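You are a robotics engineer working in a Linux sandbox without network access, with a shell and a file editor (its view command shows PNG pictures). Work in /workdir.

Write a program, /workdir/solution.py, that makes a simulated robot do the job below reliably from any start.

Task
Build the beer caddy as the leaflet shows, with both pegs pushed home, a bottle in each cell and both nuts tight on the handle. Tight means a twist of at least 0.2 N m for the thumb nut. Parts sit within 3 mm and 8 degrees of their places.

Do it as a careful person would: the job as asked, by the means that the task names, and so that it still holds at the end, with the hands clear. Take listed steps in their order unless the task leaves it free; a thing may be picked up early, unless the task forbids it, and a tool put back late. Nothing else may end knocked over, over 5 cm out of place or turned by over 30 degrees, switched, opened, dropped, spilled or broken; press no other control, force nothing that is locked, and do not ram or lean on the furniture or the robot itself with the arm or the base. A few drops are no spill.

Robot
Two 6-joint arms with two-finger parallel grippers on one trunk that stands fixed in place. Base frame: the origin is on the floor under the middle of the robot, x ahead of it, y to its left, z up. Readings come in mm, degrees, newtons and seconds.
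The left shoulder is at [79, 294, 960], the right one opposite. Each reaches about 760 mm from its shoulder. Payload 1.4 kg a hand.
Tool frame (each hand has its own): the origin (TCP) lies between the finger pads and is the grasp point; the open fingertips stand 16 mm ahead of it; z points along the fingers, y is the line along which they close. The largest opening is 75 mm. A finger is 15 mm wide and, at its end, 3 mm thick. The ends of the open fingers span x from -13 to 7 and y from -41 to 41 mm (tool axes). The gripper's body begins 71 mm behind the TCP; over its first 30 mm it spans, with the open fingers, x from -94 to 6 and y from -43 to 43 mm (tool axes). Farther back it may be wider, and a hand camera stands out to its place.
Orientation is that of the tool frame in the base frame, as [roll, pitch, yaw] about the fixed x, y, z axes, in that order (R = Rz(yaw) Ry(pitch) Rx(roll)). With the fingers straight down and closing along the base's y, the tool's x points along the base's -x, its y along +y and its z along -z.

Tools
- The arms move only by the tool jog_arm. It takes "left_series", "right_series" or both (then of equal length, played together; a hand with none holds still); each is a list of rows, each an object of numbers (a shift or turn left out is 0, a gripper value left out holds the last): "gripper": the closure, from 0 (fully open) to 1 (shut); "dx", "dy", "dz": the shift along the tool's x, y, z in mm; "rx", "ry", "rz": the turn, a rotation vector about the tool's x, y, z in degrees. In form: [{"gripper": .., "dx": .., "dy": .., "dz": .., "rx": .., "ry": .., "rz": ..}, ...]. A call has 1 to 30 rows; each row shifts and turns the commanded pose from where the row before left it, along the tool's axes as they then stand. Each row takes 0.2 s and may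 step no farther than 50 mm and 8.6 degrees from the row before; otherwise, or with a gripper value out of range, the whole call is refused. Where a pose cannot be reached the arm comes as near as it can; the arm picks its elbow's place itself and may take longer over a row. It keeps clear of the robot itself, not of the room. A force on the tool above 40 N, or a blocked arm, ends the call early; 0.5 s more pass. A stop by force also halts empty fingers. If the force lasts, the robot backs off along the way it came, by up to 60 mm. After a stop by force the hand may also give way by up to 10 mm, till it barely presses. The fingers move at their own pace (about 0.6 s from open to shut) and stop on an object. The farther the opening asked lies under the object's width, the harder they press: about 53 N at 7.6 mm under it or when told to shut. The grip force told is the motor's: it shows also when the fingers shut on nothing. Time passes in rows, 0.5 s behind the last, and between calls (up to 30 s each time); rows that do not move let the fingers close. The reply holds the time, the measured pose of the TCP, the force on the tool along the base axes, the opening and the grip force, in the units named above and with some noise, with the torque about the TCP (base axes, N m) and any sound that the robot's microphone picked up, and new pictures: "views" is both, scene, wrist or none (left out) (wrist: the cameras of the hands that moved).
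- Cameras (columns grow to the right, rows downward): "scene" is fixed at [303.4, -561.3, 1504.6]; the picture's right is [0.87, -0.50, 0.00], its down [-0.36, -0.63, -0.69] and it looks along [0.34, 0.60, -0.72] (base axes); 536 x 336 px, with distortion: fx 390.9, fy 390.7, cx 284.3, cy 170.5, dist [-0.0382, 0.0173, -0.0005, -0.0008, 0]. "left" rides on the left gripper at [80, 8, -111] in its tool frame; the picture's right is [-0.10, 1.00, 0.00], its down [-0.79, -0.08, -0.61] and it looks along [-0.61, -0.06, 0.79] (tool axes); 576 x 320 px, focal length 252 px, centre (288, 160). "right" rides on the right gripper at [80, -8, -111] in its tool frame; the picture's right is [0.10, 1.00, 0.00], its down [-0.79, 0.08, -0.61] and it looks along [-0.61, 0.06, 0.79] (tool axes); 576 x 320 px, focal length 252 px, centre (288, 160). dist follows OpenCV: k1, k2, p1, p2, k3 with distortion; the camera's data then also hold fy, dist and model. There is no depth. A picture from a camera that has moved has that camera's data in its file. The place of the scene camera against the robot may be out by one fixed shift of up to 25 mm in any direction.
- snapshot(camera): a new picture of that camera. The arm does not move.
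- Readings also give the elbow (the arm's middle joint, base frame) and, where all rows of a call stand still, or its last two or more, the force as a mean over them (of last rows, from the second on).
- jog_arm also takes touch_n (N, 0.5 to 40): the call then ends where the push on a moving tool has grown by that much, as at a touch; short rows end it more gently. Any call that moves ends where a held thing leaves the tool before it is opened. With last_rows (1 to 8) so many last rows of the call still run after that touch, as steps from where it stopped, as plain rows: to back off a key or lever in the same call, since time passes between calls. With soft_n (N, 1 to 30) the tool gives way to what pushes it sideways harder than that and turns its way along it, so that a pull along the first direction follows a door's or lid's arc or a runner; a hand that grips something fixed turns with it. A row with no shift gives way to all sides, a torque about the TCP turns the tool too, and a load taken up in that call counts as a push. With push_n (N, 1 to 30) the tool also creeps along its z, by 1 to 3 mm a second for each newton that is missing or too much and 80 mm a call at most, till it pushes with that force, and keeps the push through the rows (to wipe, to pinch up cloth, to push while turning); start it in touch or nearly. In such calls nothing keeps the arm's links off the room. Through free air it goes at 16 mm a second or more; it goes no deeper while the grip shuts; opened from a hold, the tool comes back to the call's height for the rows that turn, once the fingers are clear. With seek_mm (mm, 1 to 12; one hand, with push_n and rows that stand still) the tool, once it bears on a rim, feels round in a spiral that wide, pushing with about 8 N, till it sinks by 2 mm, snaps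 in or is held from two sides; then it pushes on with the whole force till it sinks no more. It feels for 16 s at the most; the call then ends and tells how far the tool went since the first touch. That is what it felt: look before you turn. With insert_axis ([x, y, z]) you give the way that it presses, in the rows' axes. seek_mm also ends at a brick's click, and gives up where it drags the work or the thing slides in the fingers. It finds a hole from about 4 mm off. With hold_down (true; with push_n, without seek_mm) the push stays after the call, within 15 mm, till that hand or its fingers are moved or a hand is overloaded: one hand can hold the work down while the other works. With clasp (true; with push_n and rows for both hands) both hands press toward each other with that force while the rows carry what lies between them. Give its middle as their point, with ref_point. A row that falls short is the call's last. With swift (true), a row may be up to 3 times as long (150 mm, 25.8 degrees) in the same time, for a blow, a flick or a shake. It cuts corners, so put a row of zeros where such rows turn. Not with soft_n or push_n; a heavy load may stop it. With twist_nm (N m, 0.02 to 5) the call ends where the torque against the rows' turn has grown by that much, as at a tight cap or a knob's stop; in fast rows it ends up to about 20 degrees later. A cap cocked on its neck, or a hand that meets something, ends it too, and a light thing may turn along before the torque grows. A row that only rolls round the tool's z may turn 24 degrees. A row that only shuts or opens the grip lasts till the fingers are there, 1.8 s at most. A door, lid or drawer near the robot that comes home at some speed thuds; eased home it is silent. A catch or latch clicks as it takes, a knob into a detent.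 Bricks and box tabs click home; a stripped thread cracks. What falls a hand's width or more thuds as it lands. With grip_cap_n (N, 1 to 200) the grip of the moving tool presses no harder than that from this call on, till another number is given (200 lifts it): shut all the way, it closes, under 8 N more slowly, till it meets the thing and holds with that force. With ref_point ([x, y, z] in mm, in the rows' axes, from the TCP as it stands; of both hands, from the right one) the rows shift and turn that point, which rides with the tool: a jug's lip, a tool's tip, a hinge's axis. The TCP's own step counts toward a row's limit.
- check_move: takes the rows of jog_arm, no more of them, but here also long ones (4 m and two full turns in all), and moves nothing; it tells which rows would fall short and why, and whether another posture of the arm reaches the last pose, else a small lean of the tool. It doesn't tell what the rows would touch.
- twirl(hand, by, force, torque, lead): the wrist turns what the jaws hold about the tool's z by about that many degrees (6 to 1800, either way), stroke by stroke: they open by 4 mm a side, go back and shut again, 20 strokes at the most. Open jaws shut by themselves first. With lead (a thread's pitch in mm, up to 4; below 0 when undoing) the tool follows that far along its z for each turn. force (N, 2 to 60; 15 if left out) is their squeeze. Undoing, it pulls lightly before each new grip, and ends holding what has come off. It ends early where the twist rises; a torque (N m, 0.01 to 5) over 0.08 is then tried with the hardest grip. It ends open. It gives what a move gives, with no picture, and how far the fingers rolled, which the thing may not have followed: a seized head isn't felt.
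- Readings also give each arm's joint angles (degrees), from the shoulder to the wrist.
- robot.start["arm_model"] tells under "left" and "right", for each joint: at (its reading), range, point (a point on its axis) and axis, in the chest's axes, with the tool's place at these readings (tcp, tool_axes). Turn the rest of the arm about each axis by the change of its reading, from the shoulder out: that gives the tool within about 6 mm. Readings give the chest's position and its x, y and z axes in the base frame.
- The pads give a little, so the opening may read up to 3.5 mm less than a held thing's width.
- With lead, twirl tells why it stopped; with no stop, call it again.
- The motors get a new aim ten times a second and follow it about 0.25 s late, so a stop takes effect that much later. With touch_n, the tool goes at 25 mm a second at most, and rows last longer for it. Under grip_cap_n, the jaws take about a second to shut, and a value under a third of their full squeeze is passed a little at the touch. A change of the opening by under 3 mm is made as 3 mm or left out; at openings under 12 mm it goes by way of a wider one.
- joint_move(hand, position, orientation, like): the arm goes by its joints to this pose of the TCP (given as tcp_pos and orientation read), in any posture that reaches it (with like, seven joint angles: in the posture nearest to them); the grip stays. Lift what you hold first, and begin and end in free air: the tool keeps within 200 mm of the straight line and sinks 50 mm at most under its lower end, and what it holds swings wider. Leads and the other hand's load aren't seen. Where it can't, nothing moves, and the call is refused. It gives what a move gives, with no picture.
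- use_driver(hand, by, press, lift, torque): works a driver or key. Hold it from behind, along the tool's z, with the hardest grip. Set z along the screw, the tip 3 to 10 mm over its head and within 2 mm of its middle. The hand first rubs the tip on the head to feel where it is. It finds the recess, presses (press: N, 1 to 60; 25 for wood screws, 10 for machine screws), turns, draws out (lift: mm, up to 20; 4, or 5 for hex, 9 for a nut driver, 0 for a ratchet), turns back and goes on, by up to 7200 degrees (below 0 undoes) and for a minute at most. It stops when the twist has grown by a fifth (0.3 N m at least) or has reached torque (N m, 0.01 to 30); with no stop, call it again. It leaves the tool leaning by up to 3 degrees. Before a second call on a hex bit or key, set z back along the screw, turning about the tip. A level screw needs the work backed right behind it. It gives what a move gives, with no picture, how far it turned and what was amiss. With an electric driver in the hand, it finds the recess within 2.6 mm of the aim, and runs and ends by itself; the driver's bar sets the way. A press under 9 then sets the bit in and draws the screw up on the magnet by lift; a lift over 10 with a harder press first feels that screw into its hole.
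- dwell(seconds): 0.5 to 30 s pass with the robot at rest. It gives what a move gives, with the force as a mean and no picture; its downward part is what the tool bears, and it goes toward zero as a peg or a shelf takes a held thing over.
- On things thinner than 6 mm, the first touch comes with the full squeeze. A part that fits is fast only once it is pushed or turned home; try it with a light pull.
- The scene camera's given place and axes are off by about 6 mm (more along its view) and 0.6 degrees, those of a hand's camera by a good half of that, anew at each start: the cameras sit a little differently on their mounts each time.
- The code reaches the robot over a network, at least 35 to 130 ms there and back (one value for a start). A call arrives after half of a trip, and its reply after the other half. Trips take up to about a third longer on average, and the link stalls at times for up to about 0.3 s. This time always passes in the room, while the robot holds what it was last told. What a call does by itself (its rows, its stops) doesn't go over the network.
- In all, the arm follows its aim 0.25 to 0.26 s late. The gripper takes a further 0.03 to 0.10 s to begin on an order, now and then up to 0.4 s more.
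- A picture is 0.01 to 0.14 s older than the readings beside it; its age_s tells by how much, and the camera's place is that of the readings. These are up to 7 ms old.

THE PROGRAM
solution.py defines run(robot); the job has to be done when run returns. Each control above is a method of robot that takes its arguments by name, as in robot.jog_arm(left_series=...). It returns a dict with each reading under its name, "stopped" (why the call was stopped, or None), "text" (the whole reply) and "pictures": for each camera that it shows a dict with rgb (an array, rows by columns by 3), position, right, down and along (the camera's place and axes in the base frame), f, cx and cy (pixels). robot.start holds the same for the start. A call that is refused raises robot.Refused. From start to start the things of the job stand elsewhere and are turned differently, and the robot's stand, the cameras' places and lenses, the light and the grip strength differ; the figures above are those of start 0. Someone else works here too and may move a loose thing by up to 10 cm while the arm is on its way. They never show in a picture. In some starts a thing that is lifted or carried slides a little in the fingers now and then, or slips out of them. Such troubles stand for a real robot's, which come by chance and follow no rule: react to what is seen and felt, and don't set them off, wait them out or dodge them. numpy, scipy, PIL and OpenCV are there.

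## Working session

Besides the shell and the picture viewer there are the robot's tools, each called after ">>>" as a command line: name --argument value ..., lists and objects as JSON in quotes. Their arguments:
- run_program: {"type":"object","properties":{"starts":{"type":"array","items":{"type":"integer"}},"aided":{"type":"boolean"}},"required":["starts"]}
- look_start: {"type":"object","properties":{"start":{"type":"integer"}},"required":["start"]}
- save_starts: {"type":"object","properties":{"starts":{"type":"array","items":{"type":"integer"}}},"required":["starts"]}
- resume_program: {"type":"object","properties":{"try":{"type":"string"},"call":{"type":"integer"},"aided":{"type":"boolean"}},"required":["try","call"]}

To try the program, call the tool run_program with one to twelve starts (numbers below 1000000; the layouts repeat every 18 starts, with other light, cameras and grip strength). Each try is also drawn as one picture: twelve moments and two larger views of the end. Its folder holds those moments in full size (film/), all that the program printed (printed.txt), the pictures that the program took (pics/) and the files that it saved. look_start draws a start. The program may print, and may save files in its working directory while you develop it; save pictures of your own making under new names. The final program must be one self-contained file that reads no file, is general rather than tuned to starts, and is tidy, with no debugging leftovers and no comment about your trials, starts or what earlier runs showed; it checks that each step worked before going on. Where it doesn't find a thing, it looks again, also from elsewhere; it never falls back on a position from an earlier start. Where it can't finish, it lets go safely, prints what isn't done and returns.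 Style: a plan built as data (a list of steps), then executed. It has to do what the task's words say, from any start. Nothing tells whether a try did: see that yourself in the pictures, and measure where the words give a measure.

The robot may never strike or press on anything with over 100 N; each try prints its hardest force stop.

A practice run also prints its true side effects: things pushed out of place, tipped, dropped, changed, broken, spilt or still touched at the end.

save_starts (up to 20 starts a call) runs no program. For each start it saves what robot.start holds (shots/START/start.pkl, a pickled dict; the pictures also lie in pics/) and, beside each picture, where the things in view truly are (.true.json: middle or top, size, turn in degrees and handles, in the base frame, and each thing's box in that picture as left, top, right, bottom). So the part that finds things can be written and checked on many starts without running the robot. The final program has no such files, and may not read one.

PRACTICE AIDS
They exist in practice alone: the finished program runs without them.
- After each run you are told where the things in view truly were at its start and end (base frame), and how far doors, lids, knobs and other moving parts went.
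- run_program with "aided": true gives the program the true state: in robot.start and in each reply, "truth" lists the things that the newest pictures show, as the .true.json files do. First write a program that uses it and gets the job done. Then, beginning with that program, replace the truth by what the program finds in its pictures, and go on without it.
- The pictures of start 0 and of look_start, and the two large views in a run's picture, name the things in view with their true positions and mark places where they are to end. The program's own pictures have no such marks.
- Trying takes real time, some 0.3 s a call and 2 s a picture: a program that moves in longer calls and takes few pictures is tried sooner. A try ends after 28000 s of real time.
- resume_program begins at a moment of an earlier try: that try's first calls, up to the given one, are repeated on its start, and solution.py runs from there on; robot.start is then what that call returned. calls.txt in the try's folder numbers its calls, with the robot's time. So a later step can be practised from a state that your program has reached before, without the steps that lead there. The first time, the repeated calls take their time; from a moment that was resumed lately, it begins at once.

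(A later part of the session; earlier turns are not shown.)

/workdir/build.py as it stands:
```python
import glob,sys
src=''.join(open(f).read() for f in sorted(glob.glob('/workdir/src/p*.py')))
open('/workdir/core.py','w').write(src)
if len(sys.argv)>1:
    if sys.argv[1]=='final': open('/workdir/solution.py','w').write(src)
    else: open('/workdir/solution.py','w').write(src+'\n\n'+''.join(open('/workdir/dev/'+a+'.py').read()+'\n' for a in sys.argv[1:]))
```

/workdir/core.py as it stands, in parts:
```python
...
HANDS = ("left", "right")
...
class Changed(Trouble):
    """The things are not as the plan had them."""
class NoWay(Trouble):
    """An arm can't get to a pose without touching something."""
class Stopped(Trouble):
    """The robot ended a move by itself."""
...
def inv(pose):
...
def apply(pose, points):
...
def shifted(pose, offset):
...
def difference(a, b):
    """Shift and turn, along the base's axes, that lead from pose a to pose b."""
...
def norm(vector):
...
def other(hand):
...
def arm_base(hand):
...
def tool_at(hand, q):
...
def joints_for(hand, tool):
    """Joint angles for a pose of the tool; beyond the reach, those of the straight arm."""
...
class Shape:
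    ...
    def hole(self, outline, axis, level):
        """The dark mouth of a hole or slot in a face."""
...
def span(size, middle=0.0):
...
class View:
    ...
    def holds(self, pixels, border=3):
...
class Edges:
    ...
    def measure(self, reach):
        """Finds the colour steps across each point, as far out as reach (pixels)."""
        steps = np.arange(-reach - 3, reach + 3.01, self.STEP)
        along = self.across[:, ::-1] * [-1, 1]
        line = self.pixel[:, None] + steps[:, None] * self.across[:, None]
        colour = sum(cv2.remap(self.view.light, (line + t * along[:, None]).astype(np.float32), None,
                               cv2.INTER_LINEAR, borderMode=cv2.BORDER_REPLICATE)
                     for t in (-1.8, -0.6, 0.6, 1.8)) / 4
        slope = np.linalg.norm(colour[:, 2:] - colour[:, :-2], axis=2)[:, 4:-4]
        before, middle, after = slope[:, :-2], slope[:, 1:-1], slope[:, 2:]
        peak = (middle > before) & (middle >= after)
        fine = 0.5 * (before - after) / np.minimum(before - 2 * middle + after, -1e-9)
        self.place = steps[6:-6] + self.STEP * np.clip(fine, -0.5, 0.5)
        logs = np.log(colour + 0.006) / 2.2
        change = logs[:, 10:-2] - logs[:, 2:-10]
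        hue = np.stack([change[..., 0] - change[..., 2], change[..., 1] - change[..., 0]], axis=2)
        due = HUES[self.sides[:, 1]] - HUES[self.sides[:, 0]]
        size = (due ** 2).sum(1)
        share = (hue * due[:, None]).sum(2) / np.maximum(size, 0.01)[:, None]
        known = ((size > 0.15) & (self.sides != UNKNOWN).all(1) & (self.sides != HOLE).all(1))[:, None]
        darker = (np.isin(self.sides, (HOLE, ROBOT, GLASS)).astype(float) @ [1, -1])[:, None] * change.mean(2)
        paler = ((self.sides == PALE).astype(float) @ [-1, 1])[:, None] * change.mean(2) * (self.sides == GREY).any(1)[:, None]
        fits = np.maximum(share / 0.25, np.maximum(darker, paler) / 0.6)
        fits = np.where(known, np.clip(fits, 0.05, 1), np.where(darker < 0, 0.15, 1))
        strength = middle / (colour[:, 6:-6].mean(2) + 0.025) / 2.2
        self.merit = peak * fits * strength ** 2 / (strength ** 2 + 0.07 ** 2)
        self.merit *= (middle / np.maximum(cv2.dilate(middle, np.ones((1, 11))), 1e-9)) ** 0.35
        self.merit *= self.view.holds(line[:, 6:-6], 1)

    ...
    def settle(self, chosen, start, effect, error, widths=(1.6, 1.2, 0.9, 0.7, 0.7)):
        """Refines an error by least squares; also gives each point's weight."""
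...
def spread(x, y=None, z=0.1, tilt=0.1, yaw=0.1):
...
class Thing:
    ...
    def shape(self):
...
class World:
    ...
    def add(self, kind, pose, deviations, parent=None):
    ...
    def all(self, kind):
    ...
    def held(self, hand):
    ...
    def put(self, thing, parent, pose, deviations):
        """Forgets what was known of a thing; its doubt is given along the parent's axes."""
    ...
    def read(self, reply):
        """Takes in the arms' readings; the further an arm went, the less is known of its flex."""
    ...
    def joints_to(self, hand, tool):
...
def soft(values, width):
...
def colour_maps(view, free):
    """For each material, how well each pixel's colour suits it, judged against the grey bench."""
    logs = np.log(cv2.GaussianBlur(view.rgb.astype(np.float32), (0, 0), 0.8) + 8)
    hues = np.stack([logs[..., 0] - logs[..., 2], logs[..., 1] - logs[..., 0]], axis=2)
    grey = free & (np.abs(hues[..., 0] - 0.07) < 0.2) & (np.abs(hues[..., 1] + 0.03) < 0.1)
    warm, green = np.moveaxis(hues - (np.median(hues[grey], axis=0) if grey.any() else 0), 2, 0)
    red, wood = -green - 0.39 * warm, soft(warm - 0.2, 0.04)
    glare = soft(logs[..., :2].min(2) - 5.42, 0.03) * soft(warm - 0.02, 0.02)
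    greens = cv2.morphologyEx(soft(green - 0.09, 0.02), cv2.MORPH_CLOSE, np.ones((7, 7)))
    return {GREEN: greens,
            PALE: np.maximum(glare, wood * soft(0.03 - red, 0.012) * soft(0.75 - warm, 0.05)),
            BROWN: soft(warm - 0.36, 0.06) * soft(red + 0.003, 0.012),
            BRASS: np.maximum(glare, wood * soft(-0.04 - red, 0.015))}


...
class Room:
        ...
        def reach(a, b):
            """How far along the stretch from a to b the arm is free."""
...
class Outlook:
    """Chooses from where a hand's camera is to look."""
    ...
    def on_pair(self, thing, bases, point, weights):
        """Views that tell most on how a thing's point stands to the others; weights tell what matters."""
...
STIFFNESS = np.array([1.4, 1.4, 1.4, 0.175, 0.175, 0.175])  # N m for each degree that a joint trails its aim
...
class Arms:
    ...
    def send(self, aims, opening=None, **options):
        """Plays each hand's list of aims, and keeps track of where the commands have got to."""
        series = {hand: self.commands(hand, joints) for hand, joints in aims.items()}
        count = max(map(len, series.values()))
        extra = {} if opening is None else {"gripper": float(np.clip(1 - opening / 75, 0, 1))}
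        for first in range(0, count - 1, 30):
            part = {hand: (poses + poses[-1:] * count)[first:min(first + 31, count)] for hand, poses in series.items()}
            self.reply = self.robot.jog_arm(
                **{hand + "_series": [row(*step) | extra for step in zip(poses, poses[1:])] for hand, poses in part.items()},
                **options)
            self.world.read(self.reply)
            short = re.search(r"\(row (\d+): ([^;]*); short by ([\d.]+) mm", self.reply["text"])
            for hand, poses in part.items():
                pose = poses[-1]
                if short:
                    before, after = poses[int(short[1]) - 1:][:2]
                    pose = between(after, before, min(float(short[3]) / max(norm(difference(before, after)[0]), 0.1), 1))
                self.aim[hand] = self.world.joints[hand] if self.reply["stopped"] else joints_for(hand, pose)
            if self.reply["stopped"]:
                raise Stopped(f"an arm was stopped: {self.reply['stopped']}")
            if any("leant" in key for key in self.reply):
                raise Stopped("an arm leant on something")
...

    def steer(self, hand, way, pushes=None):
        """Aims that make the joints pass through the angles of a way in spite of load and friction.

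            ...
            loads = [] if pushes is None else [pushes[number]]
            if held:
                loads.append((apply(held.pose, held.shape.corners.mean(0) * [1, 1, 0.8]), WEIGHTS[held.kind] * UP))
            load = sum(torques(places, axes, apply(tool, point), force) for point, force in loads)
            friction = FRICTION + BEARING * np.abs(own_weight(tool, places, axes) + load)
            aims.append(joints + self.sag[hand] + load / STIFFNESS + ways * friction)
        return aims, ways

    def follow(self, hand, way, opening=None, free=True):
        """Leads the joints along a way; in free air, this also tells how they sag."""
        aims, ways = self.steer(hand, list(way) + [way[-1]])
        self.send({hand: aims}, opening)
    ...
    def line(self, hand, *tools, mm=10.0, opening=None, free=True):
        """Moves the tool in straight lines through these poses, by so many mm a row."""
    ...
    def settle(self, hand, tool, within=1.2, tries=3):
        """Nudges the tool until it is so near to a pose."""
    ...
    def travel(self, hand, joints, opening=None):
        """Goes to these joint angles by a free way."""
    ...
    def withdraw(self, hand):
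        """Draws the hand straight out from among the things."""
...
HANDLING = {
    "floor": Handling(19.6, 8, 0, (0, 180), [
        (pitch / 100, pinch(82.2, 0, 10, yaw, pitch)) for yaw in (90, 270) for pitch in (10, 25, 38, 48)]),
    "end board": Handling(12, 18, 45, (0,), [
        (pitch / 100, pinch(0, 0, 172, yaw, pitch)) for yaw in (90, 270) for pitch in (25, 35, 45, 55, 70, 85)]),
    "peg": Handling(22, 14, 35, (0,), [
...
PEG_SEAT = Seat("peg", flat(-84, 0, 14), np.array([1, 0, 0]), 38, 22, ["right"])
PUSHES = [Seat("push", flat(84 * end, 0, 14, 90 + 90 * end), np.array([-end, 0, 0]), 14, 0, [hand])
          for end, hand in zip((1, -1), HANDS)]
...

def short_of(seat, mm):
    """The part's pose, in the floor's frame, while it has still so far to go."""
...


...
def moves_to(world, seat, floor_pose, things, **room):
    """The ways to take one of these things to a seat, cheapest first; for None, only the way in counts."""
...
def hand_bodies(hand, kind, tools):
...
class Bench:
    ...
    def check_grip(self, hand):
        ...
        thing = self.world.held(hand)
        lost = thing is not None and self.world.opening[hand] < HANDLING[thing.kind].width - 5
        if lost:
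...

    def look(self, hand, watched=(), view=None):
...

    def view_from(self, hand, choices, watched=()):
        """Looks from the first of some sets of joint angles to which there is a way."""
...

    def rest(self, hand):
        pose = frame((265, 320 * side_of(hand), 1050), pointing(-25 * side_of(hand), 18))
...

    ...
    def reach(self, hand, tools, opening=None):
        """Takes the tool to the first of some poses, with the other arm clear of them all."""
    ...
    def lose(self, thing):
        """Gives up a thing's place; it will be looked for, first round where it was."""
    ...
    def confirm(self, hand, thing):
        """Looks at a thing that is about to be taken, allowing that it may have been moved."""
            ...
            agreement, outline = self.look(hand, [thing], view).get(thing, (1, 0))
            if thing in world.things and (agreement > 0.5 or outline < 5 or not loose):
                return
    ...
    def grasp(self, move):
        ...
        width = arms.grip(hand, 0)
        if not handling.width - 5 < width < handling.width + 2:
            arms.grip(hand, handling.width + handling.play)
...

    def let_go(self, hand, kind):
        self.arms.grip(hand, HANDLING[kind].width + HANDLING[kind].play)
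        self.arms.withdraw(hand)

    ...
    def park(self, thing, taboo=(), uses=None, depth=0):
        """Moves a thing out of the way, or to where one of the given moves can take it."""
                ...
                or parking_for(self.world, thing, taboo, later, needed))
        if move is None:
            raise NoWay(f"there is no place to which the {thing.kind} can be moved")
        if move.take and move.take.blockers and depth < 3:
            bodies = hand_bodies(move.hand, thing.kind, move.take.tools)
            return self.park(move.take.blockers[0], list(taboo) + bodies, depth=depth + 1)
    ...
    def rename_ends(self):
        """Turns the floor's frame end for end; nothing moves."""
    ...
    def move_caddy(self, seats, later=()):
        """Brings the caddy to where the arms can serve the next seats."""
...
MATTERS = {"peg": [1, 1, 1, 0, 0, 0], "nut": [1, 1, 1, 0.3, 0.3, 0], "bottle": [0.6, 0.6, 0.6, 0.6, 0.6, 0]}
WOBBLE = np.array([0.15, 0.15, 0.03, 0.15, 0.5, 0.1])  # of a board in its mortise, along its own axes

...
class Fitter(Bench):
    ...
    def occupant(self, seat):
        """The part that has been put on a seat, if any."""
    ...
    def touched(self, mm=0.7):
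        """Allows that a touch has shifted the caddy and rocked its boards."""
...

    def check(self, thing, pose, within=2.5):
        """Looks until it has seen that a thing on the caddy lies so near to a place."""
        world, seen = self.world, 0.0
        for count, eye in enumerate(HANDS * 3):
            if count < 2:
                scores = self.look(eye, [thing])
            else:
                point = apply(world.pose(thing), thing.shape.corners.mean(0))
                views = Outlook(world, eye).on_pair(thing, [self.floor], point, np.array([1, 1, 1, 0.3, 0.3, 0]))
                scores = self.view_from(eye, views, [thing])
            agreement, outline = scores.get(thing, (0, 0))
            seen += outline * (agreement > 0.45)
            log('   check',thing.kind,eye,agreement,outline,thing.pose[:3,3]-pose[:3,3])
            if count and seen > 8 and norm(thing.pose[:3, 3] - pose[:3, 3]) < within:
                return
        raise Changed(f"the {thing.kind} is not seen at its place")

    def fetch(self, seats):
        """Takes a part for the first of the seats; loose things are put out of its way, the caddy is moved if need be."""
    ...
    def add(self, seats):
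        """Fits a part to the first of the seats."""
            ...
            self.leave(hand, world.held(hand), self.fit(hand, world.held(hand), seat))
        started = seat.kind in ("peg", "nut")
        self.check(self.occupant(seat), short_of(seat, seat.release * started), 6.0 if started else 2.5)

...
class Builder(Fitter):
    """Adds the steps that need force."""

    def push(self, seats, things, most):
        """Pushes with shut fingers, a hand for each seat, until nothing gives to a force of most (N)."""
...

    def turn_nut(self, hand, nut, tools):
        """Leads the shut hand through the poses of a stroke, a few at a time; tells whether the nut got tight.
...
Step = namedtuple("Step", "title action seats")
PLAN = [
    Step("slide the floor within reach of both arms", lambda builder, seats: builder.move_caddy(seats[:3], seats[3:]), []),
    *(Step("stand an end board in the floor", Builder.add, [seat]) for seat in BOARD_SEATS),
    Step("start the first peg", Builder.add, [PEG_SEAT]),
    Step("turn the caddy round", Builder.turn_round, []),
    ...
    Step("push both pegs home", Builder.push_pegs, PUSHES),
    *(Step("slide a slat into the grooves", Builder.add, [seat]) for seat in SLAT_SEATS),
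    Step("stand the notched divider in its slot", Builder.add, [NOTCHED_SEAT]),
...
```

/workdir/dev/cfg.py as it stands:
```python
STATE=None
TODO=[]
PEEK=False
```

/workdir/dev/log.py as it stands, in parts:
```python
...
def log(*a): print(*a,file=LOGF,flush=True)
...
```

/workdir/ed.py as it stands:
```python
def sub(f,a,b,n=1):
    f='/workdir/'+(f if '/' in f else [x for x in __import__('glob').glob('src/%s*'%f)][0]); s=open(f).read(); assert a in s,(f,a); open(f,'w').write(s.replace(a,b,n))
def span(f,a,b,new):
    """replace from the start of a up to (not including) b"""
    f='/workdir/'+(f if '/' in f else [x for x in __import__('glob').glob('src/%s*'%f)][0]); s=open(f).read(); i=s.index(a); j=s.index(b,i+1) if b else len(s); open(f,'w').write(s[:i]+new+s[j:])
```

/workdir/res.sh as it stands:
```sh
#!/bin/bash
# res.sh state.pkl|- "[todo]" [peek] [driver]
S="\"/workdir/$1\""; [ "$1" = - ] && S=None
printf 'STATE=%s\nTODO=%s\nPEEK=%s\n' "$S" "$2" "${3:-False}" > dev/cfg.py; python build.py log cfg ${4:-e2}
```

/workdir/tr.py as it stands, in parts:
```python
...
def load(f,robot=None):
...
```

```bash
cd /workdir && cat > /tmp/e.py <<'E'
from ed import *
sub('p3','+ 0.025) / 2.2','+ 0.009) / 2.2'); sub('p3','0.07 ** 2','0.063 ** 2')
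sub('p5','soft(warm - 0.36, 0.06) * soft(red + 0.003, 0.012),','soft(warm - 0.36, 0.06) * soft(red + 0.003, 0.012) * soft(0.36 - red, 0.02),')
sub('p7','''                self.aim[hand] = self.world.joints[hand] if self.reply["stopped"] else joints_for(hand, pose)
            if self.reply["stopped"]:
                raise Stopped(f"an arm was stopped: {self.reply['stopped']}")
''','''                self.aim[hand] = joints_for(hand, pose)
            if reason := self.reply["stopped"]:
                self.aim |= {hand: self.steer(hand, [self.world.joints[hand]])[0][-1] for hand in part}
                self.restate_aims()
                raise Stopped(f"an arm was stopped: {reason}")
''')
sub('p7','''    def steer(self, hand, way, pushes=None):''','''    def restate_aims(self):
        """Commands the aims outright, since a stop has replaced them by poses that are not known closely."""
        for hand in HANDS:
            pose = tool_at(hand, self.aim[hand])
            orientation = Rotation.from_matrix(pose[:3, :3]).as_euler("xyz", degrees=True)
            with contextlib.suppress(self.robot.Refused):
                self.reply = self.robot.joint_move(hand=hand, position=pose[:3, 3].tolist(), orientation=orientation.tolist(),
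                                                   like=list(self.reply[hand + "_joint angles"]))
        self.world.read(self.reply)

    def steer(self, hand, way, pushes=None):''')
sub('p7','''            if held:
                loads''','''            if held and self.world.opening[hand] > 2:
                loads''')
sub('p7','''            aims.append(joints + self.sag[hand] + load / STIFFNESS + ways * friction)
''','''            aims.append(joints + self.sag[hand] + load / STIFFNESS + ways * friction)
        # An arm that rests far from its aim counts as blocked, so friction is left to bear part of a heavy load.
        eases = [joints + self.sag[hand] + load / STIFFNESS - share * np.sign(load) * friction for share in (0.3, 0.55, 0.8)]
        near = [aim for aim in aims[-1:] + eases if norm(difference(tool, tool_at(hand, aim))[0]) < 42] + eases[-1:]
        aims += near[:near[0] is not aims[-1]]
''')
sub('p8','''def short_of(seat, mm):''','''def holds(kind, opening):
    """Whether fingers that have shut to this opening have such a part between them."""
    width = HANDLING[kind].width
    return min(0.72 * width, width - 4) < opening < width + 2


def short_of(seat, mm):''')
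sub('p9','self.world.opening[hand] < HANDLING[thing.kind].width - 5','not holds(thing.kind, self.world.opening[hand])')
sub('p9','if not handling.width - 5 < width < handling.width + 2:','if not holds(thing.kind, width):')
sub('p9','(agreement > 0.5 or outline < 5 or not loose)','(agreement > min(0.44, (outline - 5) / 25) or not loose)')
sub('p9','''    def let_go(self, hand, kind):
''','''    def let_go(self, hand, kind):
        self.arms.follow(hand, [self.world.joints[hand]], free=False)
''')
sub('p9','''        if move is None:
            raise NoWay(f"there is no place''','''        if move is None:
            if thing.parent is None:
                self.confirm(self.face(thing), thing)
            raise NoWay(f"there is no place''')
sub('p9','''    def rest(self, hand):''','''    def face(self, thing, eye=None):
        """Takes a hand to where it sees a thing well, by default the nearest free one; gives that hand."""
        world, point = self.world, apply(self.world.pose(thing), thing.shape.corners.mean(0))
        eye = eye or min(HANDS, key=lambda hand: (bool(world.held(hand)), norm(point - arm_base(hand))))
        self.go_to_any(eye, Outlook(world, eye).on_pair(thing, [self.floor], point, np.array([1, 1, 1, 0.3, 0.3, 0])))
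        return eye

    def rest(self, hand):''')
span('p9','    def view_from(','    def face(','''    def go_to_any(self, hand, choices):
        """Goes to the first of some sets of joint angles to which there is a way; tells whether there was one."""
        for joints in choices[:16:5]:
            with contextlib.suppress(NoWay):
                self.arms.travel(hand, joints)
                return True
        return False

    def view_from(self, hand, choices, watched=()):
        return self.look(hand, watched) if self.go_to_any(hand, choices) else {}

''')
span('pa','    def check(self','    def fetch(','''    def check(self, thing, pose, within=2.5):
        """Looks until it has seen that a thing on the caddy lies so near to a place."""
        seen, unseen = 0.0, 0.0
        for count, eye in enumerate(HANDS * 3):
            if count >= 2:
                self.face(thing, eye)
            agreement, outline = self.look(eye, [thing]).get(thing, (0, 0))
            seen, unseen = seen + outline * (agreement > 0.45), unseen + outline * (agreement < 0.2)
            log('   check',thing.kind,eye,'%.2f %.0f'%(agreement,outline),thing.pose[:3,3]-pose[:3,3])
            if count and seen > 8 and norm(thing.pose[:3, 3] - pose[:3, 3]) < within:
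                return
        if unseen > 40 + 5 * seen:
            self.lose(thing)
        raise Changed(f"the {thing.kind} is not seen at its place")

''')
sub('pa','''        started = seat.kind in ("peg", "nut")
        self.check(self.occupant(seat), short_of(seat, seat.release * started), 6.0 if started else 2.5)''',
'''        self.check(self.occupant(seat), seat.pose, LEEWAY.get(seat.kind, 2.5))''')
sub('pa','''WOBBLE =''','''LEEWAY = {"peg": 30, "nut": 15}  # mm by which these may still be off their places once they are let go
WOBBLE =''')
span('pb','    def push(self','    def turn_nut(','''    def line_up(self, seats, pegs):
        """Brings shut fingers before the pegs' heads, a hand for each seat; gives their moves."""
        world, arms = self.world, self.arms
        moves = [move for seat in seats for move in moves_to(world, seat, world.pose(self.floor), [None], ignore=pegs)[:1]]
        if len(moves) < len(seats):
            self.move_caddy(seats)
            return self.line_up(seats, pegs)
        for move in moves:
            if move.give.blockers:
                self.park(move.give.blockers[0], hand_bodies(move.hand, "push", move.give.tools))
                return self.line_up(seats, pegs)

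        def tool(seat, move, togo):
            return world.pose(self.floor) @ short_of(seat, togo) @ move.grip

        for seat, move in zip(seats, moves):
            if move is moves[0]:
                self.reach(move.hand, [tool(seat, move, togo) for togo in (seat.entry + 22, 0)], 0)
            else:
                arms.travel(move.hand, world.joints_to(move.hand, tool(seat, move, seat.entry + 22)), 0)
            for _ in range(2):
                self.look(move.hand)
                arms.settle(move.hand, tool(seat, move, seat.entry + 18), 1.5, 2)
        return moves

    def push(self, seats):
        """Pushes pegs in until nothing gives. One hand may only push lightly; two press firmly against each other."""
        world, arms, pegs = self.world, self.arms, [self.occupant(seat._replace(kind="peg")) for seat in seats]
        moves, floor = self.line_up(seats, pegs), world.pose(self.floor)
        hands, homes = [move.hand for move in moves], [floor @ seat.pose @ move.grip for seat, move in zip(seats, moves)]
        spots = [apply(inv(move.grip), (-30, 0, 0)) for move in moves]
        ways, trims = np.array([floor[:3, :3] @ seat.way for seat in seats]), np.zeros((len(seats), 3))

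        def errors():
            return np.array([apply(home, spot) - apply(arms.tool(hand), spot) for hand, home, spot in zip(hands, homes, spots)])

        def togo():
            return (errors() * ways).sum(1)

        def press(forces):
            trims[:] = np.clip(trims + 0.4 * (errors() - togo()[:, None] * ways), -5, 5)
            goals = [shifted(home, shift) for home, shift in zip(homes, trims - (togo()[:, None] - 3) * ways)]
            arms.send({hand: arms.steer(hand, [world.joints_to(hand, goal)] * len(forces),
                                        [(spot, force * way) for force in forces])[0]
                       for hand, goal, spot, way in zip(hands, goals, spots, ways)})

        for force in (1, 2, 3):
            before = np.inf
            while before - 1.5 > togo().mean() > -5 * len(seats):
                before = togo().mean()
                press([force] * 3)
                log('      push',force,togo(),*map(arms.force,hands))
        if len(seats) > 1:
            press([4, 6, 8, 10, 10, 10, 10, 7, 4, 2, 2])
            log('      push',togo(),*map(arms.force,hands))
        for peg, seat, left in zip(pegs, seats, togo() * (len(seats) < 2)):
            world.put(peg, self.floor, short_of(seat, max(left, 1)), spread(4, 0.3, z=0.3, tilt=0.7, yaw=0.5))
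        arms.send({hand: list(np.linspace(arms.aim[hand], world.joints[hand], 4)) for hand in hands})
        self.touched(2.0)
        for hand, way in zip(hands, ways):
            arms.line(hand, shifted(arms.tool(hand), -12 * way), mm=4, free=False)
            arms.withdraw(hand)
        for peg, seat in zip(pegs, seats):
            self.check(peg, seat.pose, 1.8 if len(seats) > 1 else LEEWAY["peg"])

    def peg(self, seats):
        """Starts a peg in its hole; then pushes on all the pegs that are in."""
        self.add(seats)
        self.push([seat for seat in PUSHES if self.occupant(seat._replace(kind="peg"))])

    def turn_round(self, seats):
        """Turns the caddy end for end, so that the right hand gets at the other peg's hole."""
        if self.occupant(PEG_SEAT):
            self.rename_ends()
        self.move_caddy(seats[:7], seats[7:])

''')
span('pc','    Step("start the first peg"','    *(Step("slide a slat','''    Step("push the first peg in", Builder.peg, [PEG_SEAT, PUSHES[1]]),
    Step("turn the caddy round", Builder.turn_round, []),
    Step("push the second peg in and press both home", Builder.peg, [PEG_SEAT, *PUSHES]),
''')
sub('pc','builder.move_caddy(seats[:3], seats[3:])','builder.move_caddy(seats[:4], seats[4:])')
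E
python /tmp/e.py && python build.py && python -c "
import core; [print(i,s.title) for i,s in enumerate(core.PLAN)]" | head -8; cat m4.py; cat mock.py | head -80
```

```text
0 slide the floor within reach of both arms
1 stand an end board in the floor
2 stand an end board in the floor
3 push the first peg in
4 turn the caddy round
5 push the second peg in and press both home
6 slide a slat into the grooves
7 slide a slat into the grooves
from mock import *
import traceback
def dump(o,f):
    class P(pickle.Pickler):
        def persistent_id(s,x):
            if isinstance(x,Shape): return ('S',[k for k,v in SHAPES.items() if v is x][0])
            if isinstance(x,type) and getattr(core,x.__name__,None) is x and x.__module__=='core': return ('C',x.__name__)
    with open(f,'wb') as h: P(h).dump(o)
if __name__=='__main__':
  for s in eval(sys.argv[1]):
    b=make(s,Builder); t=time.time(); out=''
    try:
        for i,st in enumerate(PLAN[:int(sys.argv[2])]):
            for k in range(3):
                try: st.action(b,seats_from(i)); break
                except Changed as e: b.ev.append('(%s)'%e)
            b.ev.append('[%d]'%i)
    except (Trouble,Changed) as e:
        tb=e.__traceback__; fr=[]; loc={}
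        while tb: fr.append(tb.tb_frame.f_code.co_name); loc.update({k:v for k,v in tb.tb_frame.f_locals.items() if k in('start','goal','hand','opening','tools')}); tb=tb.tb_next
        out='FAIL %s %s'%(e,'>'.join(fr[1:])); dump((b.world,loc,b.reserved),f'mk/{s}.pkl')
    print(s,'%.0fs cpu, %.0fs sim'%(time.time()-t,b.rows*.2),re.sub(r'\[\d+\] ','',' '.join(b.ev)).replace('bottle','b').replace('handle','h'),out,flush=True)
from tr import *
import core,sys,time
core.find_missing=lambda *a:None
def make(s,cls=None,verbose=False):
    cls=cls or Bench
    class R: start=pickle.load(open(f'/workdir/shots/{s}/start.pkl','rb'))
    class B(cls):
        rows=0; ev=[]
        def look(self,hand,watched=(),view=None): self.rows+=2; return {}
        def confirm(self,hand,thing): pass
        def slide(self,move):
            super().slide(move); F=self.world.pose(self.floor); self.ev.append('@%.0f,%.0f,%.0f'%(*F[:2,3],yaw_of(F)))
        def watch(self,hand,thing,way):
            self.doubt_of=lambda t,p,n=[1]:(n.pop() if n else 0,np.ones(6)); return super().watch(hand,thing,way)
        def grasp(self,move):
            self.width=HANDLING[move.thing.kind].width; self.ev.append(move.hand[0]+':'+move.thing.kind.split()[0]); return super().grasp(move)
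    b=B(R); w=b.world; A=b.arms; b.ev=[]; tr=truth(s)
    w.bench=[T for n,T in tr if n=='slat rack'][0]
    stand=[T for n,T in tr if n=='divider stand'][0]
    for S,P in((SOUGHT[0],w.bench),(SOUGHT[2],stand)):
        r=w.add(S.members[0][0],P,EXACT)
        for k,*p in S.members[1:]: w.add(k,flat(*p),EXACT,r)
    rnd=np.random.default_rng(s)
    for n,T in tr:
        if n in('floor','bottle','handle','peg','nut'): w.add(n,T@flat(0,0,0,180*(n=='peg')*rnd.integers(2)),EXACT)
    while missing(w):
        k=missing(w)[0].members[0][0]; P=w.bench@flat(*rnd.uniform([-60,-580],[330,-150]),0)
        if Solids([(t.shape,w.pose(t)) for t in w.things]).gaps(apply(P,skin(SHAPES[k],11.))).min()>35: w.add(k,P,EXACT)
    def steer(hand,way,pushes=None): return list(way),np.zeros(6)
    def send(aims,opening=None,**o):
        for h,a in aims.items():
            b.rows+=len(A.commands(h,a))+2; A.aim[h]=a[-1]
            if min(map(joint_room,a))<-3: b.ev.append('LIMIT%.0f'%min(map(joint_room,a)))
            w.joints[h]=a[-1]
            if opening is not None:
                w.opening[h]=opening or getattr(b,'width',0)
                for f,way in zip(w.fingers[h],(1,-1)): f.pose=frame((0,way*w.opening[h]/2,0))
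    A.steer=steer; A.send=send; A.picture=lambda h:None
    return b
def top(b,title=''):
    w=b.world; im=np.full((480,400,3),255,np.uint8); P=lambda p:np.c_[(p[:,0]-100)*.5,(500-p[:,1])*.5].astype(np.int32)
    for sh,T,c in [(sh,T,(225,225,255)) for sh,T in b.reserved]+[(t.shape,w.pose(t),(0,0,0)) for t in w.things]:
        cv2.polylines(im,[cv2.convexHull(P(apply(T,sh.corners)))],True,c)
    cv2.putText(im,title,(5,20),0,0.7,(0,0,0),2); cv2.rectangle(im,(0,0),(399,479),(0,0,0),1)
    return im
```

```bash
cd /workdir && cat > /tmp/e.py <<'E'
from ed import *
span('pb','        moves = [move for seat in seats for move in moves_to','        def tool(seat, move, togo):','''        for _ in range(8):
            moves = [move for seat in seats for move in moves_to(world, seat, world.pose(self.floor), [None], ignore=pegs)[:1]]
            blocked = [move for move in moves if move.give.blockers]
            if len(moves) < len(seats):
                self.move_caddy(seats)
            elif blocked:
                self.park(blocked[0].give.blockers[0], hand_bodies(blocked[0].hand, "push", blocked[0].give.tools))
            else:
                break
        else:
            raise NoWay("the hands have no room to push")

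''')
sub('pb','''        """Starts a peg in its hole; then pushes on all the pegs that are in."""
        self.add(seats)
        self.push([seat for seat in PUSHES if self.occupant(seat._replace(kind="peg"))])
''','''        """Starts a peg in its hole; then does the pushes that come next among the seats."""
        self.add(seats)
        pushes = list(itertools.takewhile(lambda seat: seat.kind == "push", seats[1:]))
        if not all(self.occupant(seat._replace(kind="peg")) for seat in pushes):
            self.turn_round(seats)
            raise Changed("the first peg has come out")
        self.push(pushes)
''')
E
python /tmp/e.py && python build.py && sed -i 's/        def confirm(self,hand,thing): pass/        def confirm(self,hand,thing): pass\n        def check(self,*a): pass\n        def turn_nut(self,*a): return True/; s/^core.find_missing=.*/core.find_missing=lambda *a:None; core.log=lambda *a:None/' mock.py && sed -i 's/A.steer=steer;/A.force=lambda h:0; A.steer=steer;/' mock.py && time OMP_NUM_THREADS=1 python m4.py "[1]" 99
```

```text
1 137s cpu, 1076s sim l:h l:peg l:nut l:floor @477,108,109 l:end l:end l:b r:peg r:b r:nut l:end @435,112,-163 r:end @435,108,132 l:peg r:peg l:slat l:slat r:notched l:forked l:b l:b l:b r:b r:b l:h l:nut l:nut [19] 
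real	2m17.261s
user	2m16.142s
sys	0m0.079s
```

```bash
cd /workdir && ./res.sh - "range(len(PLAN))"
```

```text
(no output)
```

>>> run_program --starts '[1,2,3,4,5,6,7,8]'

```text
start 1: the program ran to its end; ended at 2297 s after 1307 calls; force stops 0; side effects: none; picture: runs/032_start1/film.png
truly, at the start (base frame, mm): caddy floor middle [647.0, 84.0, 752.0], turned -75.0 degrees; end board middle [645.0, 372.0, 862.0], turned -90.0 degrees; locking peg middle [511.0, -90.0, 749.0], turned -111.0 degrees; side slat middle [410.0, 320.0, 780.0], turned -90.0 degrees; end board middle [645.0, 308.0, 862.0], turned 90.0 degrees; locking peg middle [449.0, 14.0, 749.0], turned -89.0 degrees; side slat middle [462.0, 320.0, 780.0], turned -90.0 degrees; notched divider middle [465.0, -205.0, 780.0], turned 0.0 degrees; forked divider middle [514.0, 320.0, 776.0], turned -90.0 degrees; handle bar middle [501.0, 106.0, 748.0], turned -89.0 degrees; stubby bottle middle [689.0, -102.0, 824.0], turned -46.0 degrees; stubby bottle middle [594.0, -101.0, 824.0], turned 37.0 degrees; stubby bottle middle [405.0, -110.0, 824.0], turned 89.0 degrees; stubby bottle middle [600.0, -209.0, 824.0], turned -105.0 degrees; thumb nut middle [447.0, 204.0, 747.0], turned -86.0 degrees; thumb nut middle [371.0, 63.0, 747.0], turned -31.0 degrees
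truly, at the end (base frame, mm): caddy floor middle [455.0, 85.0, 752.0], turned 139.0 degrees; end board middle [504.0, 42.0, 863.0], turned 139.0 degrees; locking peg middle [518.0, 29.0, 754.0], turned -125.0 degrees; side slat middle [412.0, 37.0, 800.0], turned -41.0 degrees; end board middle [405.0, 129.0, 862.0], turned -42.0 degrees; locking peg middle [391.0, 141.0, 754.0], turned 41.0 degrees; side slat middle [497.0, 133.0, 800.0], turned 139.0 degrees; handle bar middle [455.0, 86.0, 957.0], turned -42.0 degrees; stubby bottle middle [411.0, 81.0, 848.0], turned 18.0 degrees; stubby bottle middle [452.0, 131.0, 848.0], turned 57.0 degrees; stubby bottle middle [498.0, 89.0, 848.0], turned 90.0 degrees; stubby bottle middle [456.0, 39.0, 848.0], turned -109.0 degrees; thumb nut middle [504.0, 42.0, 972.0], turned -161.0 degrees; thumb nut middle [405.0, 129.0, 972.0], turned -84.0 degrees; white hose middle [435.0, -396.0, 744.0]; hose plug middle [407.0, -527.0, 748.0], turned 3.0 degrees
2: the end board has been moved
4: the caddy's path is not free
4: the nut is not where it was
5: an arm was stopped: stopped in row 6 (left hand): the held thing left the tool; the commanded pose is now the measured one
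19: an arm was stopped: stopped in row 4 (left hand): the held thing left the tool; the commanded pose is now the measured one
real 2834 cpu 317

start 2: the program ran to its end; ended at 1738 s after 1080 calls; force stops 0; side effects: none; picture: runs/032_start2/film.png
truly, at the start (base frame, mm): caddy floor middle [535.0, 9.0, 752.0], turned -177.0 degrees; end board middle [595.0, 272.0, 862.0], turned -90.0 degrees; locking peg middle [474.0, -229.0, 749.0], turned -107.0 degrees; side slat middle [360.0, 220.0, 780.0], turned -90.0 degrees; end board middle [595.0, 208.0, 862.0], turned 90.0 degrees; locking peg middle [403.0, -201.0, 749.0], turned -63.0 degrees; side slat middle [412.0, 220.0, 780.0], turned -90.0 degrees; notched divider middle [415.0, -305.0, 780.0], turned 0.0 degrees; forked divider middle [464.0, 220.0, 776.0], turned -90.0 degrees; handle bar middle [402.0, -116.0, 748.0], turned 179.0 degrees; stubby bottle middle [649.0, -204.0, 824.0], turned -34.0 degrees; stubby bottle middle [634.0, -344.0, 824.0], turned -158.0 degrees; stubby bottle middle [549.0, -174.0, 824.0], turned -92.0 degrees; stubby bottle middle [549.0, -336.0, 824.0], turned 92.0 degrees; thumb nut middle [539.0, -239.0, 747.0], turned 119.0 degrees; thumb nut middle [368.0, 23.0, 747.0], turned -7.0 degrees
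truly, at the end (base frame, mm): caddy floor middle [391.0, -3.0, 752.0], turned -48.0 degrees; end board middle [435.0, -52.0, 863.0], turned 132.0 degrees; locking peg middle [447.0, -66.0, 754.0], turned -131.0 degrees; side slat middle [439.0, 40.0, 800.0], turned -48.0 degrees; end board middle [347.0, 46.0, 863.0], turned -48.0 degrees; locking peg middle [335.0, 60.0, 754.0], turned -131.0 degrees; side slat middle [343.0, -46.0, 800.0], turned -48.0 degrees; notched divider middle [391.0, -4.0, 792.0], turned 42.0 degrees; handle bar middle [392.0, -2.0, 957.0], turned 132.0 degrees; stubby bottle middle [389.0, -49.0, 848.0], turned -53.0 degrees; stubby bottle middle [346.0, -4.0, 848.0], turned -57.0 degrees; stubby bottle middle [435.0, -7.0, 848.0], turned -6.0 degrees; stubby bottle middle [395.0, 40.0, 848.0], turned 102.0 degrees; thumb nut middle [347.0, 46.0, 972.0], turned 92.0 degrees; thumb nut middle [435.0, -51.0, 972.0], turned -146.0 degrees; white hose middle [385.0, -496.0, 744.0]
real 2310 cpu 168

start 3: the program ran to its end; ended at 1822 s after 1121 calls; force stops 0; side effects: none; picture: runs/032_start3/film.png
truly, at the start (base frame, mm): caddy floor middle [495.0, 50.0, 752.0], turned -156.0 degrees; end board middle [545.0, 322.0, 862.0], turned -90.0 degrees; locking peg middle [430.0, -194.0, 749.0], turned -113.0 degrees; side slat middle [310.0, 270.0, 780.0], turned -90.0 degrees; end board middle [545.0, 258.0, 862.0], turned 90.0 degrees; locking peg middle [408.0, -114.0, 749.0], turned -86.0 degrees; side slat middle [362.0, 270.0, 780.0], turned -90.0 degrees; notched divider middle [365.0, -255.0, 780.0], turned 0.0 degrees; forked divider middle [414.0, 270.0, 776.0], turned -90.0 degrees; handle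 bar middle [337.0, 79.0, 748.0], turned -88.0 degrees; stubby bottle middle [607.0, -161.0, 824.0], turned 74.0 degrees; stubby bottle middle [580.0, -282.0, 824.0], turned 100.0 degrees; stubby bottle middle [516.0, -113.0, 824.0], turned -138.0 degrees; stubby bottle middle [499.0, -202.0, 824.0], turned 94.0 degrees; thumb nut middle [315.0, -149.0, 747.0], turned 165.0 degrees; thumb nut middle [317.0, -312.0, 747.0], turned 44.0 degrees
truly, at the end (base frame, mm): caddy floor middle [389.0, -21.0, 752.0], turned 116.0 degrees; end board middle [419.0, -80.0, 863.0], turned 116.0 degrees; locking peg middle [352.0, 55.0, 754.0], turned 34.0 degrees; side slat middle [447.0, 7.0, 800.0], turned -64.0 degrees; end board middle [360.0, 37.0, 863.0], turned -64.0 degrees; locking peg middle [427.0, -97.0, 754.0], turned -161.0 degrees; side slat middle [332.0, -50.0, 800.0], turned -64.0 degrees; notched divider middle [390.0, -21.0, 792.0], turned 27.0 degrees; handle bar middle [390.0, -21.0, 957.0], turned -64.0 degrees; stubby bottle middle [400.0, 19.0, 848.0], turned 144.0 degrees; stubby bottle middle [346.0, -8.0, 848.0], turned -178.0 degrees; stubby bottle middle [432.0, -33.0, 848.0], turned 180.0 degrees; stubby bottle middle [375.0, -64.0, 848.0], turned 120.0 degrees; thumb nut middle [419.0, -80.0, 972.0], turned -60.0 degrees; thumb nut middle [361.0, 37.0, 972.0], turned 146.0 degrees; white hose middle [335.0, -446.0, 744.0]
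1: the end board has been moved
real 2394 cpu 172

start 4: the program ran to its end; ended at 1840 s after 1076 calls; force stops 0; side effects: none; picture: runs/032_start4/film.png
truly, at the start (base frame, mm): caddy floor middle [449.0, 117.0, 752.0], turned -98.0 degrees; end board middle [545.0, 372.0, 862.0], turned -90.0 degrees; locking peg middle [299.0, 26.0, 749.0], turned -123.0 degrees; side slat middle [310.0, 320.0, 780.0], turned -90.0 degrees; end board middle [545.0, 308.0, 862.0], turned 90.0 degrees; locking peg middle [309.0, -75.0, 749.0], turned -93.0 degrees; side slat middle [362.0, 320.0, 780.0], turned -90.0 degrees; notched divider middle [365.0, -205.0, 780.0], turned 0.0 degrees; forked divider middle [414.0, 320.0, 776.0], turned -90.0 degrees; handle bar middle [271.0, -219.0, 748.0], turned -89.0 degrees; stubby bottle middle [621.0, 115.0, 824.0], turned 10.0 degrees; stubby bottle middle [621.0, -67.0, 824.0], turned -50.0 degrees; stubby bottle middle [515.0, -244.0, 824.0], turned 151.0 degrees; stubby bottle middle [502.0, -56.0, 824.0], turned 178.0 degrees; thumb nut middle [440.0, -155.0, 747.0], turned 151.0 degrees; thumb nut middle [420.0, -19.0, 747.0], turned -131.0 degrees
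truly, at the end (base frame, mm): caddy floor middle [382.0, 4.0, 752.0], turned 125.0 degrees; end board middle [419.0, -50.0, 862.0], turned 125.0 degrees; locking peg middle [430.0, -65.0, 754.0], turned -138.0 degrees; side slat middle [329.0, -33.0, 800.0], turned 125.0 degrees; end board middle [344.0, 58.0, 862.0], turned -55.0 degrees; locking peg middle [333.0, 73.0, 754.0], turned 27.0 degrees; side slat middle [435.0, 41.0, 800.0], turned 125.0 degrees; notched divider middle [382.0, 5.0, 792.0], turned 35.0 degrees; handle bar middle [382.0, 5.0, 957.0], turned -55.0 degrees; stubby bottle middle [426.0, -1.0, 848.0], turned -26.0 degrees; stubby bottle middle [390.0, 50.0, 848.0], turned -18.0 degrees; stubby bottle middle [337.0, 10.0, 848.0], turned -144.0 degrees; stubby bottle middle [377.0, -39.0, 848.0], turned -176.0 degrees; thumb nut middle [419.0, -50.0, 972.0], turned 106.0 degrees; thumb nut middle [344.0, 58.0, 972.0], turned -172.0 degrees; white hose middle [335.0, -396.0, 744.0]
14: the handle has been moved
real 2295 cpu 170

start 5: the program ran to its end; ended at 2407 s after 1354 calls; force stops 0; side effects: none; picture: runs/032_start5/film.png
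truly, at the start (base frame, mm): caddy floor middle [493.0, 26.0, 752.0], turned 6.0 degrees; end board middle [495.0, 322.0, 862.0], turned -90.0 degrees; locking peg middle [361.0, -168.0, 749.0], turned -93.0 degrees; side slat middle [260.0, 270.0, 780.0], turned -90.0 degrees; end board middle [495.0, 258.0, 862.0], turned 90.0 degrees; locking peg middle [302.0, -178.0, 749.0], turned -65.0 degrees; side slat middle [312.0, 270.0, 780.0], turned -90.0 degrees; notched divider middle [315.0, -255.0, 780.0], turned 0.0 degrees; forked divider middle [364.0, 270.0, 776.0], turned -90.0 degrees; handle bar middle [326.0, 17.0, 748.0], turned -70.0 degrees; stubby bottle middle [552.0, -110.0, 824.0], turned 85.0 degrees; stubby bottle middle [550.0, -218.0, 824.0], turned -106.0 degrees; stubby bottle middle [448.0, -114.0, 824.0], turned 88.0 degrees; stubby bottle middle [438.0, -200.0, 824.0], turned 61.0 degrees; thumb nut middle [462.0, 192.0, 747.0], turned 103.0 degrees; thumb nut middle [239.0, 45.0, 747.0], turned -110.0 degrees
truly, at the end (base frame, mm): caddy floor middle [349.0, -6.0, 752.0], turned -59.0 degrees; end board middle [383.0, -62.0, 863.0], turned 121.0 degrees; locking peg middle [392.0, -79.0, 754.0], turned -142.0 degrees; side slat middle [294.0, -39.0, 800.0], turned -59.0 degrees; end board middle [315.0, 50.0, 862.0], turned -59.0 degrees; locking peg middle [306.0, 67.0, 754.0], turned 31.0 degrees; side slat middle [404.0, 27.0, 800.0], turned -59.0 degrees; notched divider middle [349.0, -6.0, 792.0], turned 31.0 degrees; forked divider middle [348.0, -7.0, 796.0], turned -58.0 degrees; handle bar middle [349.0, -5.0, 957.0], turned -59.0 degrees; stubby bottle middle [357.0, 37.0, 848.0], turned 67.0 degrees; stubby bottle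 middle [306.0, 3.0, 848.0], turned -34.0 degrees; stubby bottle middle [337.0, -52.0, 848.0], turned 76.0 degrees; stubby bottle middle [393.0, -15.0, 848.0], turned 48.0 degrees; thumb nut middle [315.0, 50.0, 972.0], turned 35.0 degrees; thumb nut middle [383.0, -62.0, 972.0], turned -142.0 degrees
3: an arm was stopped: stopped in row 6 (left hand): the held thing left the tool; the commanded pose is now the measured one
3: an arm was stopped: stopped in row 4 (right hand): the held thing left the tool; the commanded pose is now the measured one
3: there is no place to which the peg can be moved
5: the bottle has been moved
5: the peg is not seen at its place
9: the forked divider does not go into its place
12: an arm was stopped: stopped in row 7 (left hand): the held thing left the tool; the commanded pose is now the measured one
real 3035 cpu 248

start 6: the program ran to its end; ended at 236 s after 113 calls; force stops 0; side effects: none; picture: runs/032_start6/film.png
truly, at the start (base frame, mm): caddy floor middle [599.0, -48.0, 752.0], turned -91.0 degrees; end board middle [645.0, 272.0, 862.0], turned -90.0 degrees; locking peg middle [546.0, -201.0, 749.0], turned -105.0 degrees; side slat middle [410.0, 220.0, 780.0], turned -90.0 degrees; end board middle [645.0, 208.0, 862.0], turned 90.0 degrees; locking peg middle [485.0, -221.0, 749.0], turned -67.0 degrees; side slat middle [462.0, 220.0, 780.0], turned -90.0 degrees; notched divider middle [465.0, -305.0, 780.0], turned 0.0 degrees; forked divider middle [514.0, 220.0, 776.0], turned -90.0 degrees; handle bar middle [471.0, 22.0, 748.0], turned 102.0 degrees; stubby bottle middle [710.0, -188.0, 824.0], turned 90.0 degrees; stubby bottle middle [736.0, -71.0, 824.0], turned 11.0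 degrees; stubby bottle middle [627.0, -282.0, 824.0], turned 27.0 degrees; stubby bottle middle [405.0, -195.0, 824.0], turned 124.0 degrees; thumb nut middle [484.0, -396.0, 747.0], turned 67.0 degrees; thumb nut middle [446.0, -105.0, 747.0], turned 68.0 degrees
truly, at the end (base frame, mm): caddy floor middle [599.0, -48.0, 752.0], turned -91.0 degrees; end board middle [600.0, 18.0, 863.0], turned -91.0 degrees; locking peg middle [546.0, -201.0, 749.0], turned -105.0 degrees; side slat middle [410.0, 220.0, 780.0], turned -90.0 degrees; end board middle [598.0, -114.0, 862.0], turned 89.0 degrees; locking peg middle [485.0, -221.0, 749.0], turned -67.0 degrees; side slat middle [462.0, 220.0, 780.0], turned -90.0 degrees; notched divider middle [465.0, -305.0, 780.0], turned 0.0 degrees; forked divider middle [514.0, 220.0, 776.0], turned -90.0 degrees; handle bar middle [471.0, 22.0, 748.0], turned 102.0 degrees; stubby bottle middle [710.0, -188.0, 824.0], turned 90.0 degrees; stubby bottle middle [736.0, -71.0, 824.0], turned 11.0 degrees; stubby bottle middle [627.0, -282.0, 824.0], turned 27.0 degrees; stubby bottle middle [405.0, -195.0, 824.0], turned 124.0 degrees; thumb nut middle [484.0, -396.0, 747.0], turned 67.0 degrees; thumb nut middle [446.0, -105.0, 747.0], turned 68.0 degrees
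1: the end board has been moved
3: there is no place for the caddy that the arms can reach
3: there is no place for the caddy that the arms can reach
3: there is no place for the caddy that the arms can reach
3: there is no place for the caddy that the arms can reach
3: there is no place for the caddy that the arms can reach
3: there is no place for the caddy that the arms can reach
3: there is no place for the caddy that the arms can reach
3: there is no place for the caddy that the arms can reach
GAVE UP at 3
real 332 cpu 61

start 7: the program ran to its end; ended at 2043 s after 1166 calls; force stops 0; side effects: none; picture: runs/032_start7/film.png
truly, at the start (base frame, mm): caddy floor middle [476.0, 120.0, 752.0], turned 83.0 degrees; end board middle [495.0, 422.0, 862.0], turned -90.0 degrees; locking peg middle [271.0, 57.0, 749.0], turned -103.0 degrees; side slat middle [260.0, 370.0, 780.0], turned -90.0 degrees; end board middle [495.0, 358.0, 862.0], turned 90.0 degrees; locking peg middle [268.0, -63.0, 749.0], turned -54.0 degrees; side slat middle [312.0, 370.0, 780.0], turned -90.0 degrees; notched divider middle [315.0, -155.0, 780.0], turned 0.0 degrees; forked divider middle [364.0, 370.0, 776.0], turned -90.0 degrees; handle bar middle [506.0, 282.0, 748.0], turned 18.0 degrees; stubby bottle middle [299.0, 180.0, 824.0], turned 9.0 degrees; stubby bottle middle [259.0, -205.0, 824.0], turned -94.0 degrees; stubby bottle middle [558.0, -161.0, 824.0], turned -78.0 degrees; stubby bottle middle [515.0, -43.0, 824.0], turned -9.0 degrees; thumb nut middle [351.0, 31.0, 747.0], turned -45.0 degrees; thumb nut middle [403.0, -19.0, 747.0], turned -4.0 degrees
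truly, at the end (base frame, mm): caddy floor middle [403.0, 65.0, 752.0], turned -51.0 degrees; end board middle [445.0, 14.0, 862.0], turned 129.0 degrees; locking peg middle [457.0, 0.0, 754.0], turned -134.0 degrees; side slat middle [353.0, 25.0, 800.0], turned 129.0 degrees; end board middle [362.0, 116.0, 862.0], turned -51.0 degrees; locking peg middle [350.0, 131.0, 754.0], turned 32.0 degrees; side slat middle [454.0, 106.0, 800.0], turned 129.0 degrees; handle bar middle [403.0, 66.0, 957.0], turned -51.0 degrees; stubby bottle middle [359.0, 68.0, 848.0], turned 45.0 degrees; stubby bottle middle [398.0, 21.0, 848.0], turned -37.0 degrees; stubby bottle middle [409.0, 111.0, 848.0], turned -46.0 degrees; stubby bottle middle [448.0, 60.0, 848.0], turned -23.0 degrees; thumb nut middle [445.0, 14.0, 972.0], turned -68.0 degrees; thumb nut middle [362.0, 116.0, 972.0], turned 15.0 degrees; white hose middle [285.0, -346.0, 744.0]; red hose middle [390.0, -346.0, 744.0]
0: the floor has been moved
15: the nut is not where it was
real 2530 cpu 216

start 8: the program ran to its end; ended at 2129 s after 1200 calls; force stops 0; side effects: none; picture: runs/032_start8/film.png
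truly, at the start (base frame, mm): caddy floor middle [478.0, 12.0, 752.0], turned 89.0 degrees; end board middle [545.0, 272.0, 862.0], turned -90.0 degrees; locking peg middle [409.0, -142.0, 749.0], turned -85.0 degrees; side slat middle [310.0, 220.0, 780.0], turned -90.0 degrees; end board middle [545.0, 208.0, 862.0], turned 90.0 degrees; locking peg middle [368.0, -243.0, 749.0], turned -95.0 degrees; side slat middle [362.0, 220.0, 780.0], turned -90.0 degrees; notched divider middle [365.0, -305.0, 780.0], turned 0.0 degrees; forked divider middle [414.0, 220.0, 776.0], turned -90.0 degrees; handle bar middle [307.0, -163.0, 748.0], turned 106.0 degrees; stubby bottle middle [589.0, -200.0, 824.0], turned 139.0 degrees; stubby bottle middle [577.0, -313.0, 824.0], turned -108.0 degrees; stubby bottle middle [476.0, -210.0, 824.0], turned -9.0 degrees; stubby bottle middle [488.0, -339.0, 824.0], turned 170.0 degrees; thumb nut middle [623.0, -98.0, 747.0], turned 26.0 degrees; thumb nut middle [340.0, -352.0, 747.0], turned 17.0 degrees
truly, at the end (base frame, mm): caddy floor middle [359.0, -34.0, 752.0], turned -69.0 degrees; end board middle [382.0, -95.0, 862.0], turned 111.0 degrees; locking peg middle [390.0, -113.0, 754.0], turned -151.0 degrees; side slat middle [419.0, -11.0, 800.0], turned -69.0 degrees; end board middle [336.0, 28.0, 862.0], turned -70.0 degrees; locking peg middle [329.0, 46.0, 754.0], turned 13.0 degrees; side slat middle [299.0, -56.0, 800.0], turned -69.0 degrees; notched divider middle [360.0, -34.0, 792.0], turned 21.0 degrees; handle bar middle [359.0, -33.0, 957.0], turned 111.0 degrees; stubby bottle middle [339.0, -75.0, 848.0], turned 92.0 degrees; stubby bottle middle [380.0, 6.0, 848.0], turned 3.0 degrees; stubby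 bottle middle [400.0, -51.0, 848.0], turned -64.0 degrees; stubby bottle middle [321.0, -16.0, 848.0], turned -141.0 degrees; thumb nut middle [336.0, 28.0, 972.0], turned 18.0 degrees; thumb nut middle [382.0, -95.0, 972.0], turned 88.0 degrees; white hose middle [335.0, -496.0, 744.0]
15: the nut is not where it was
real 2597 cpu 260
```

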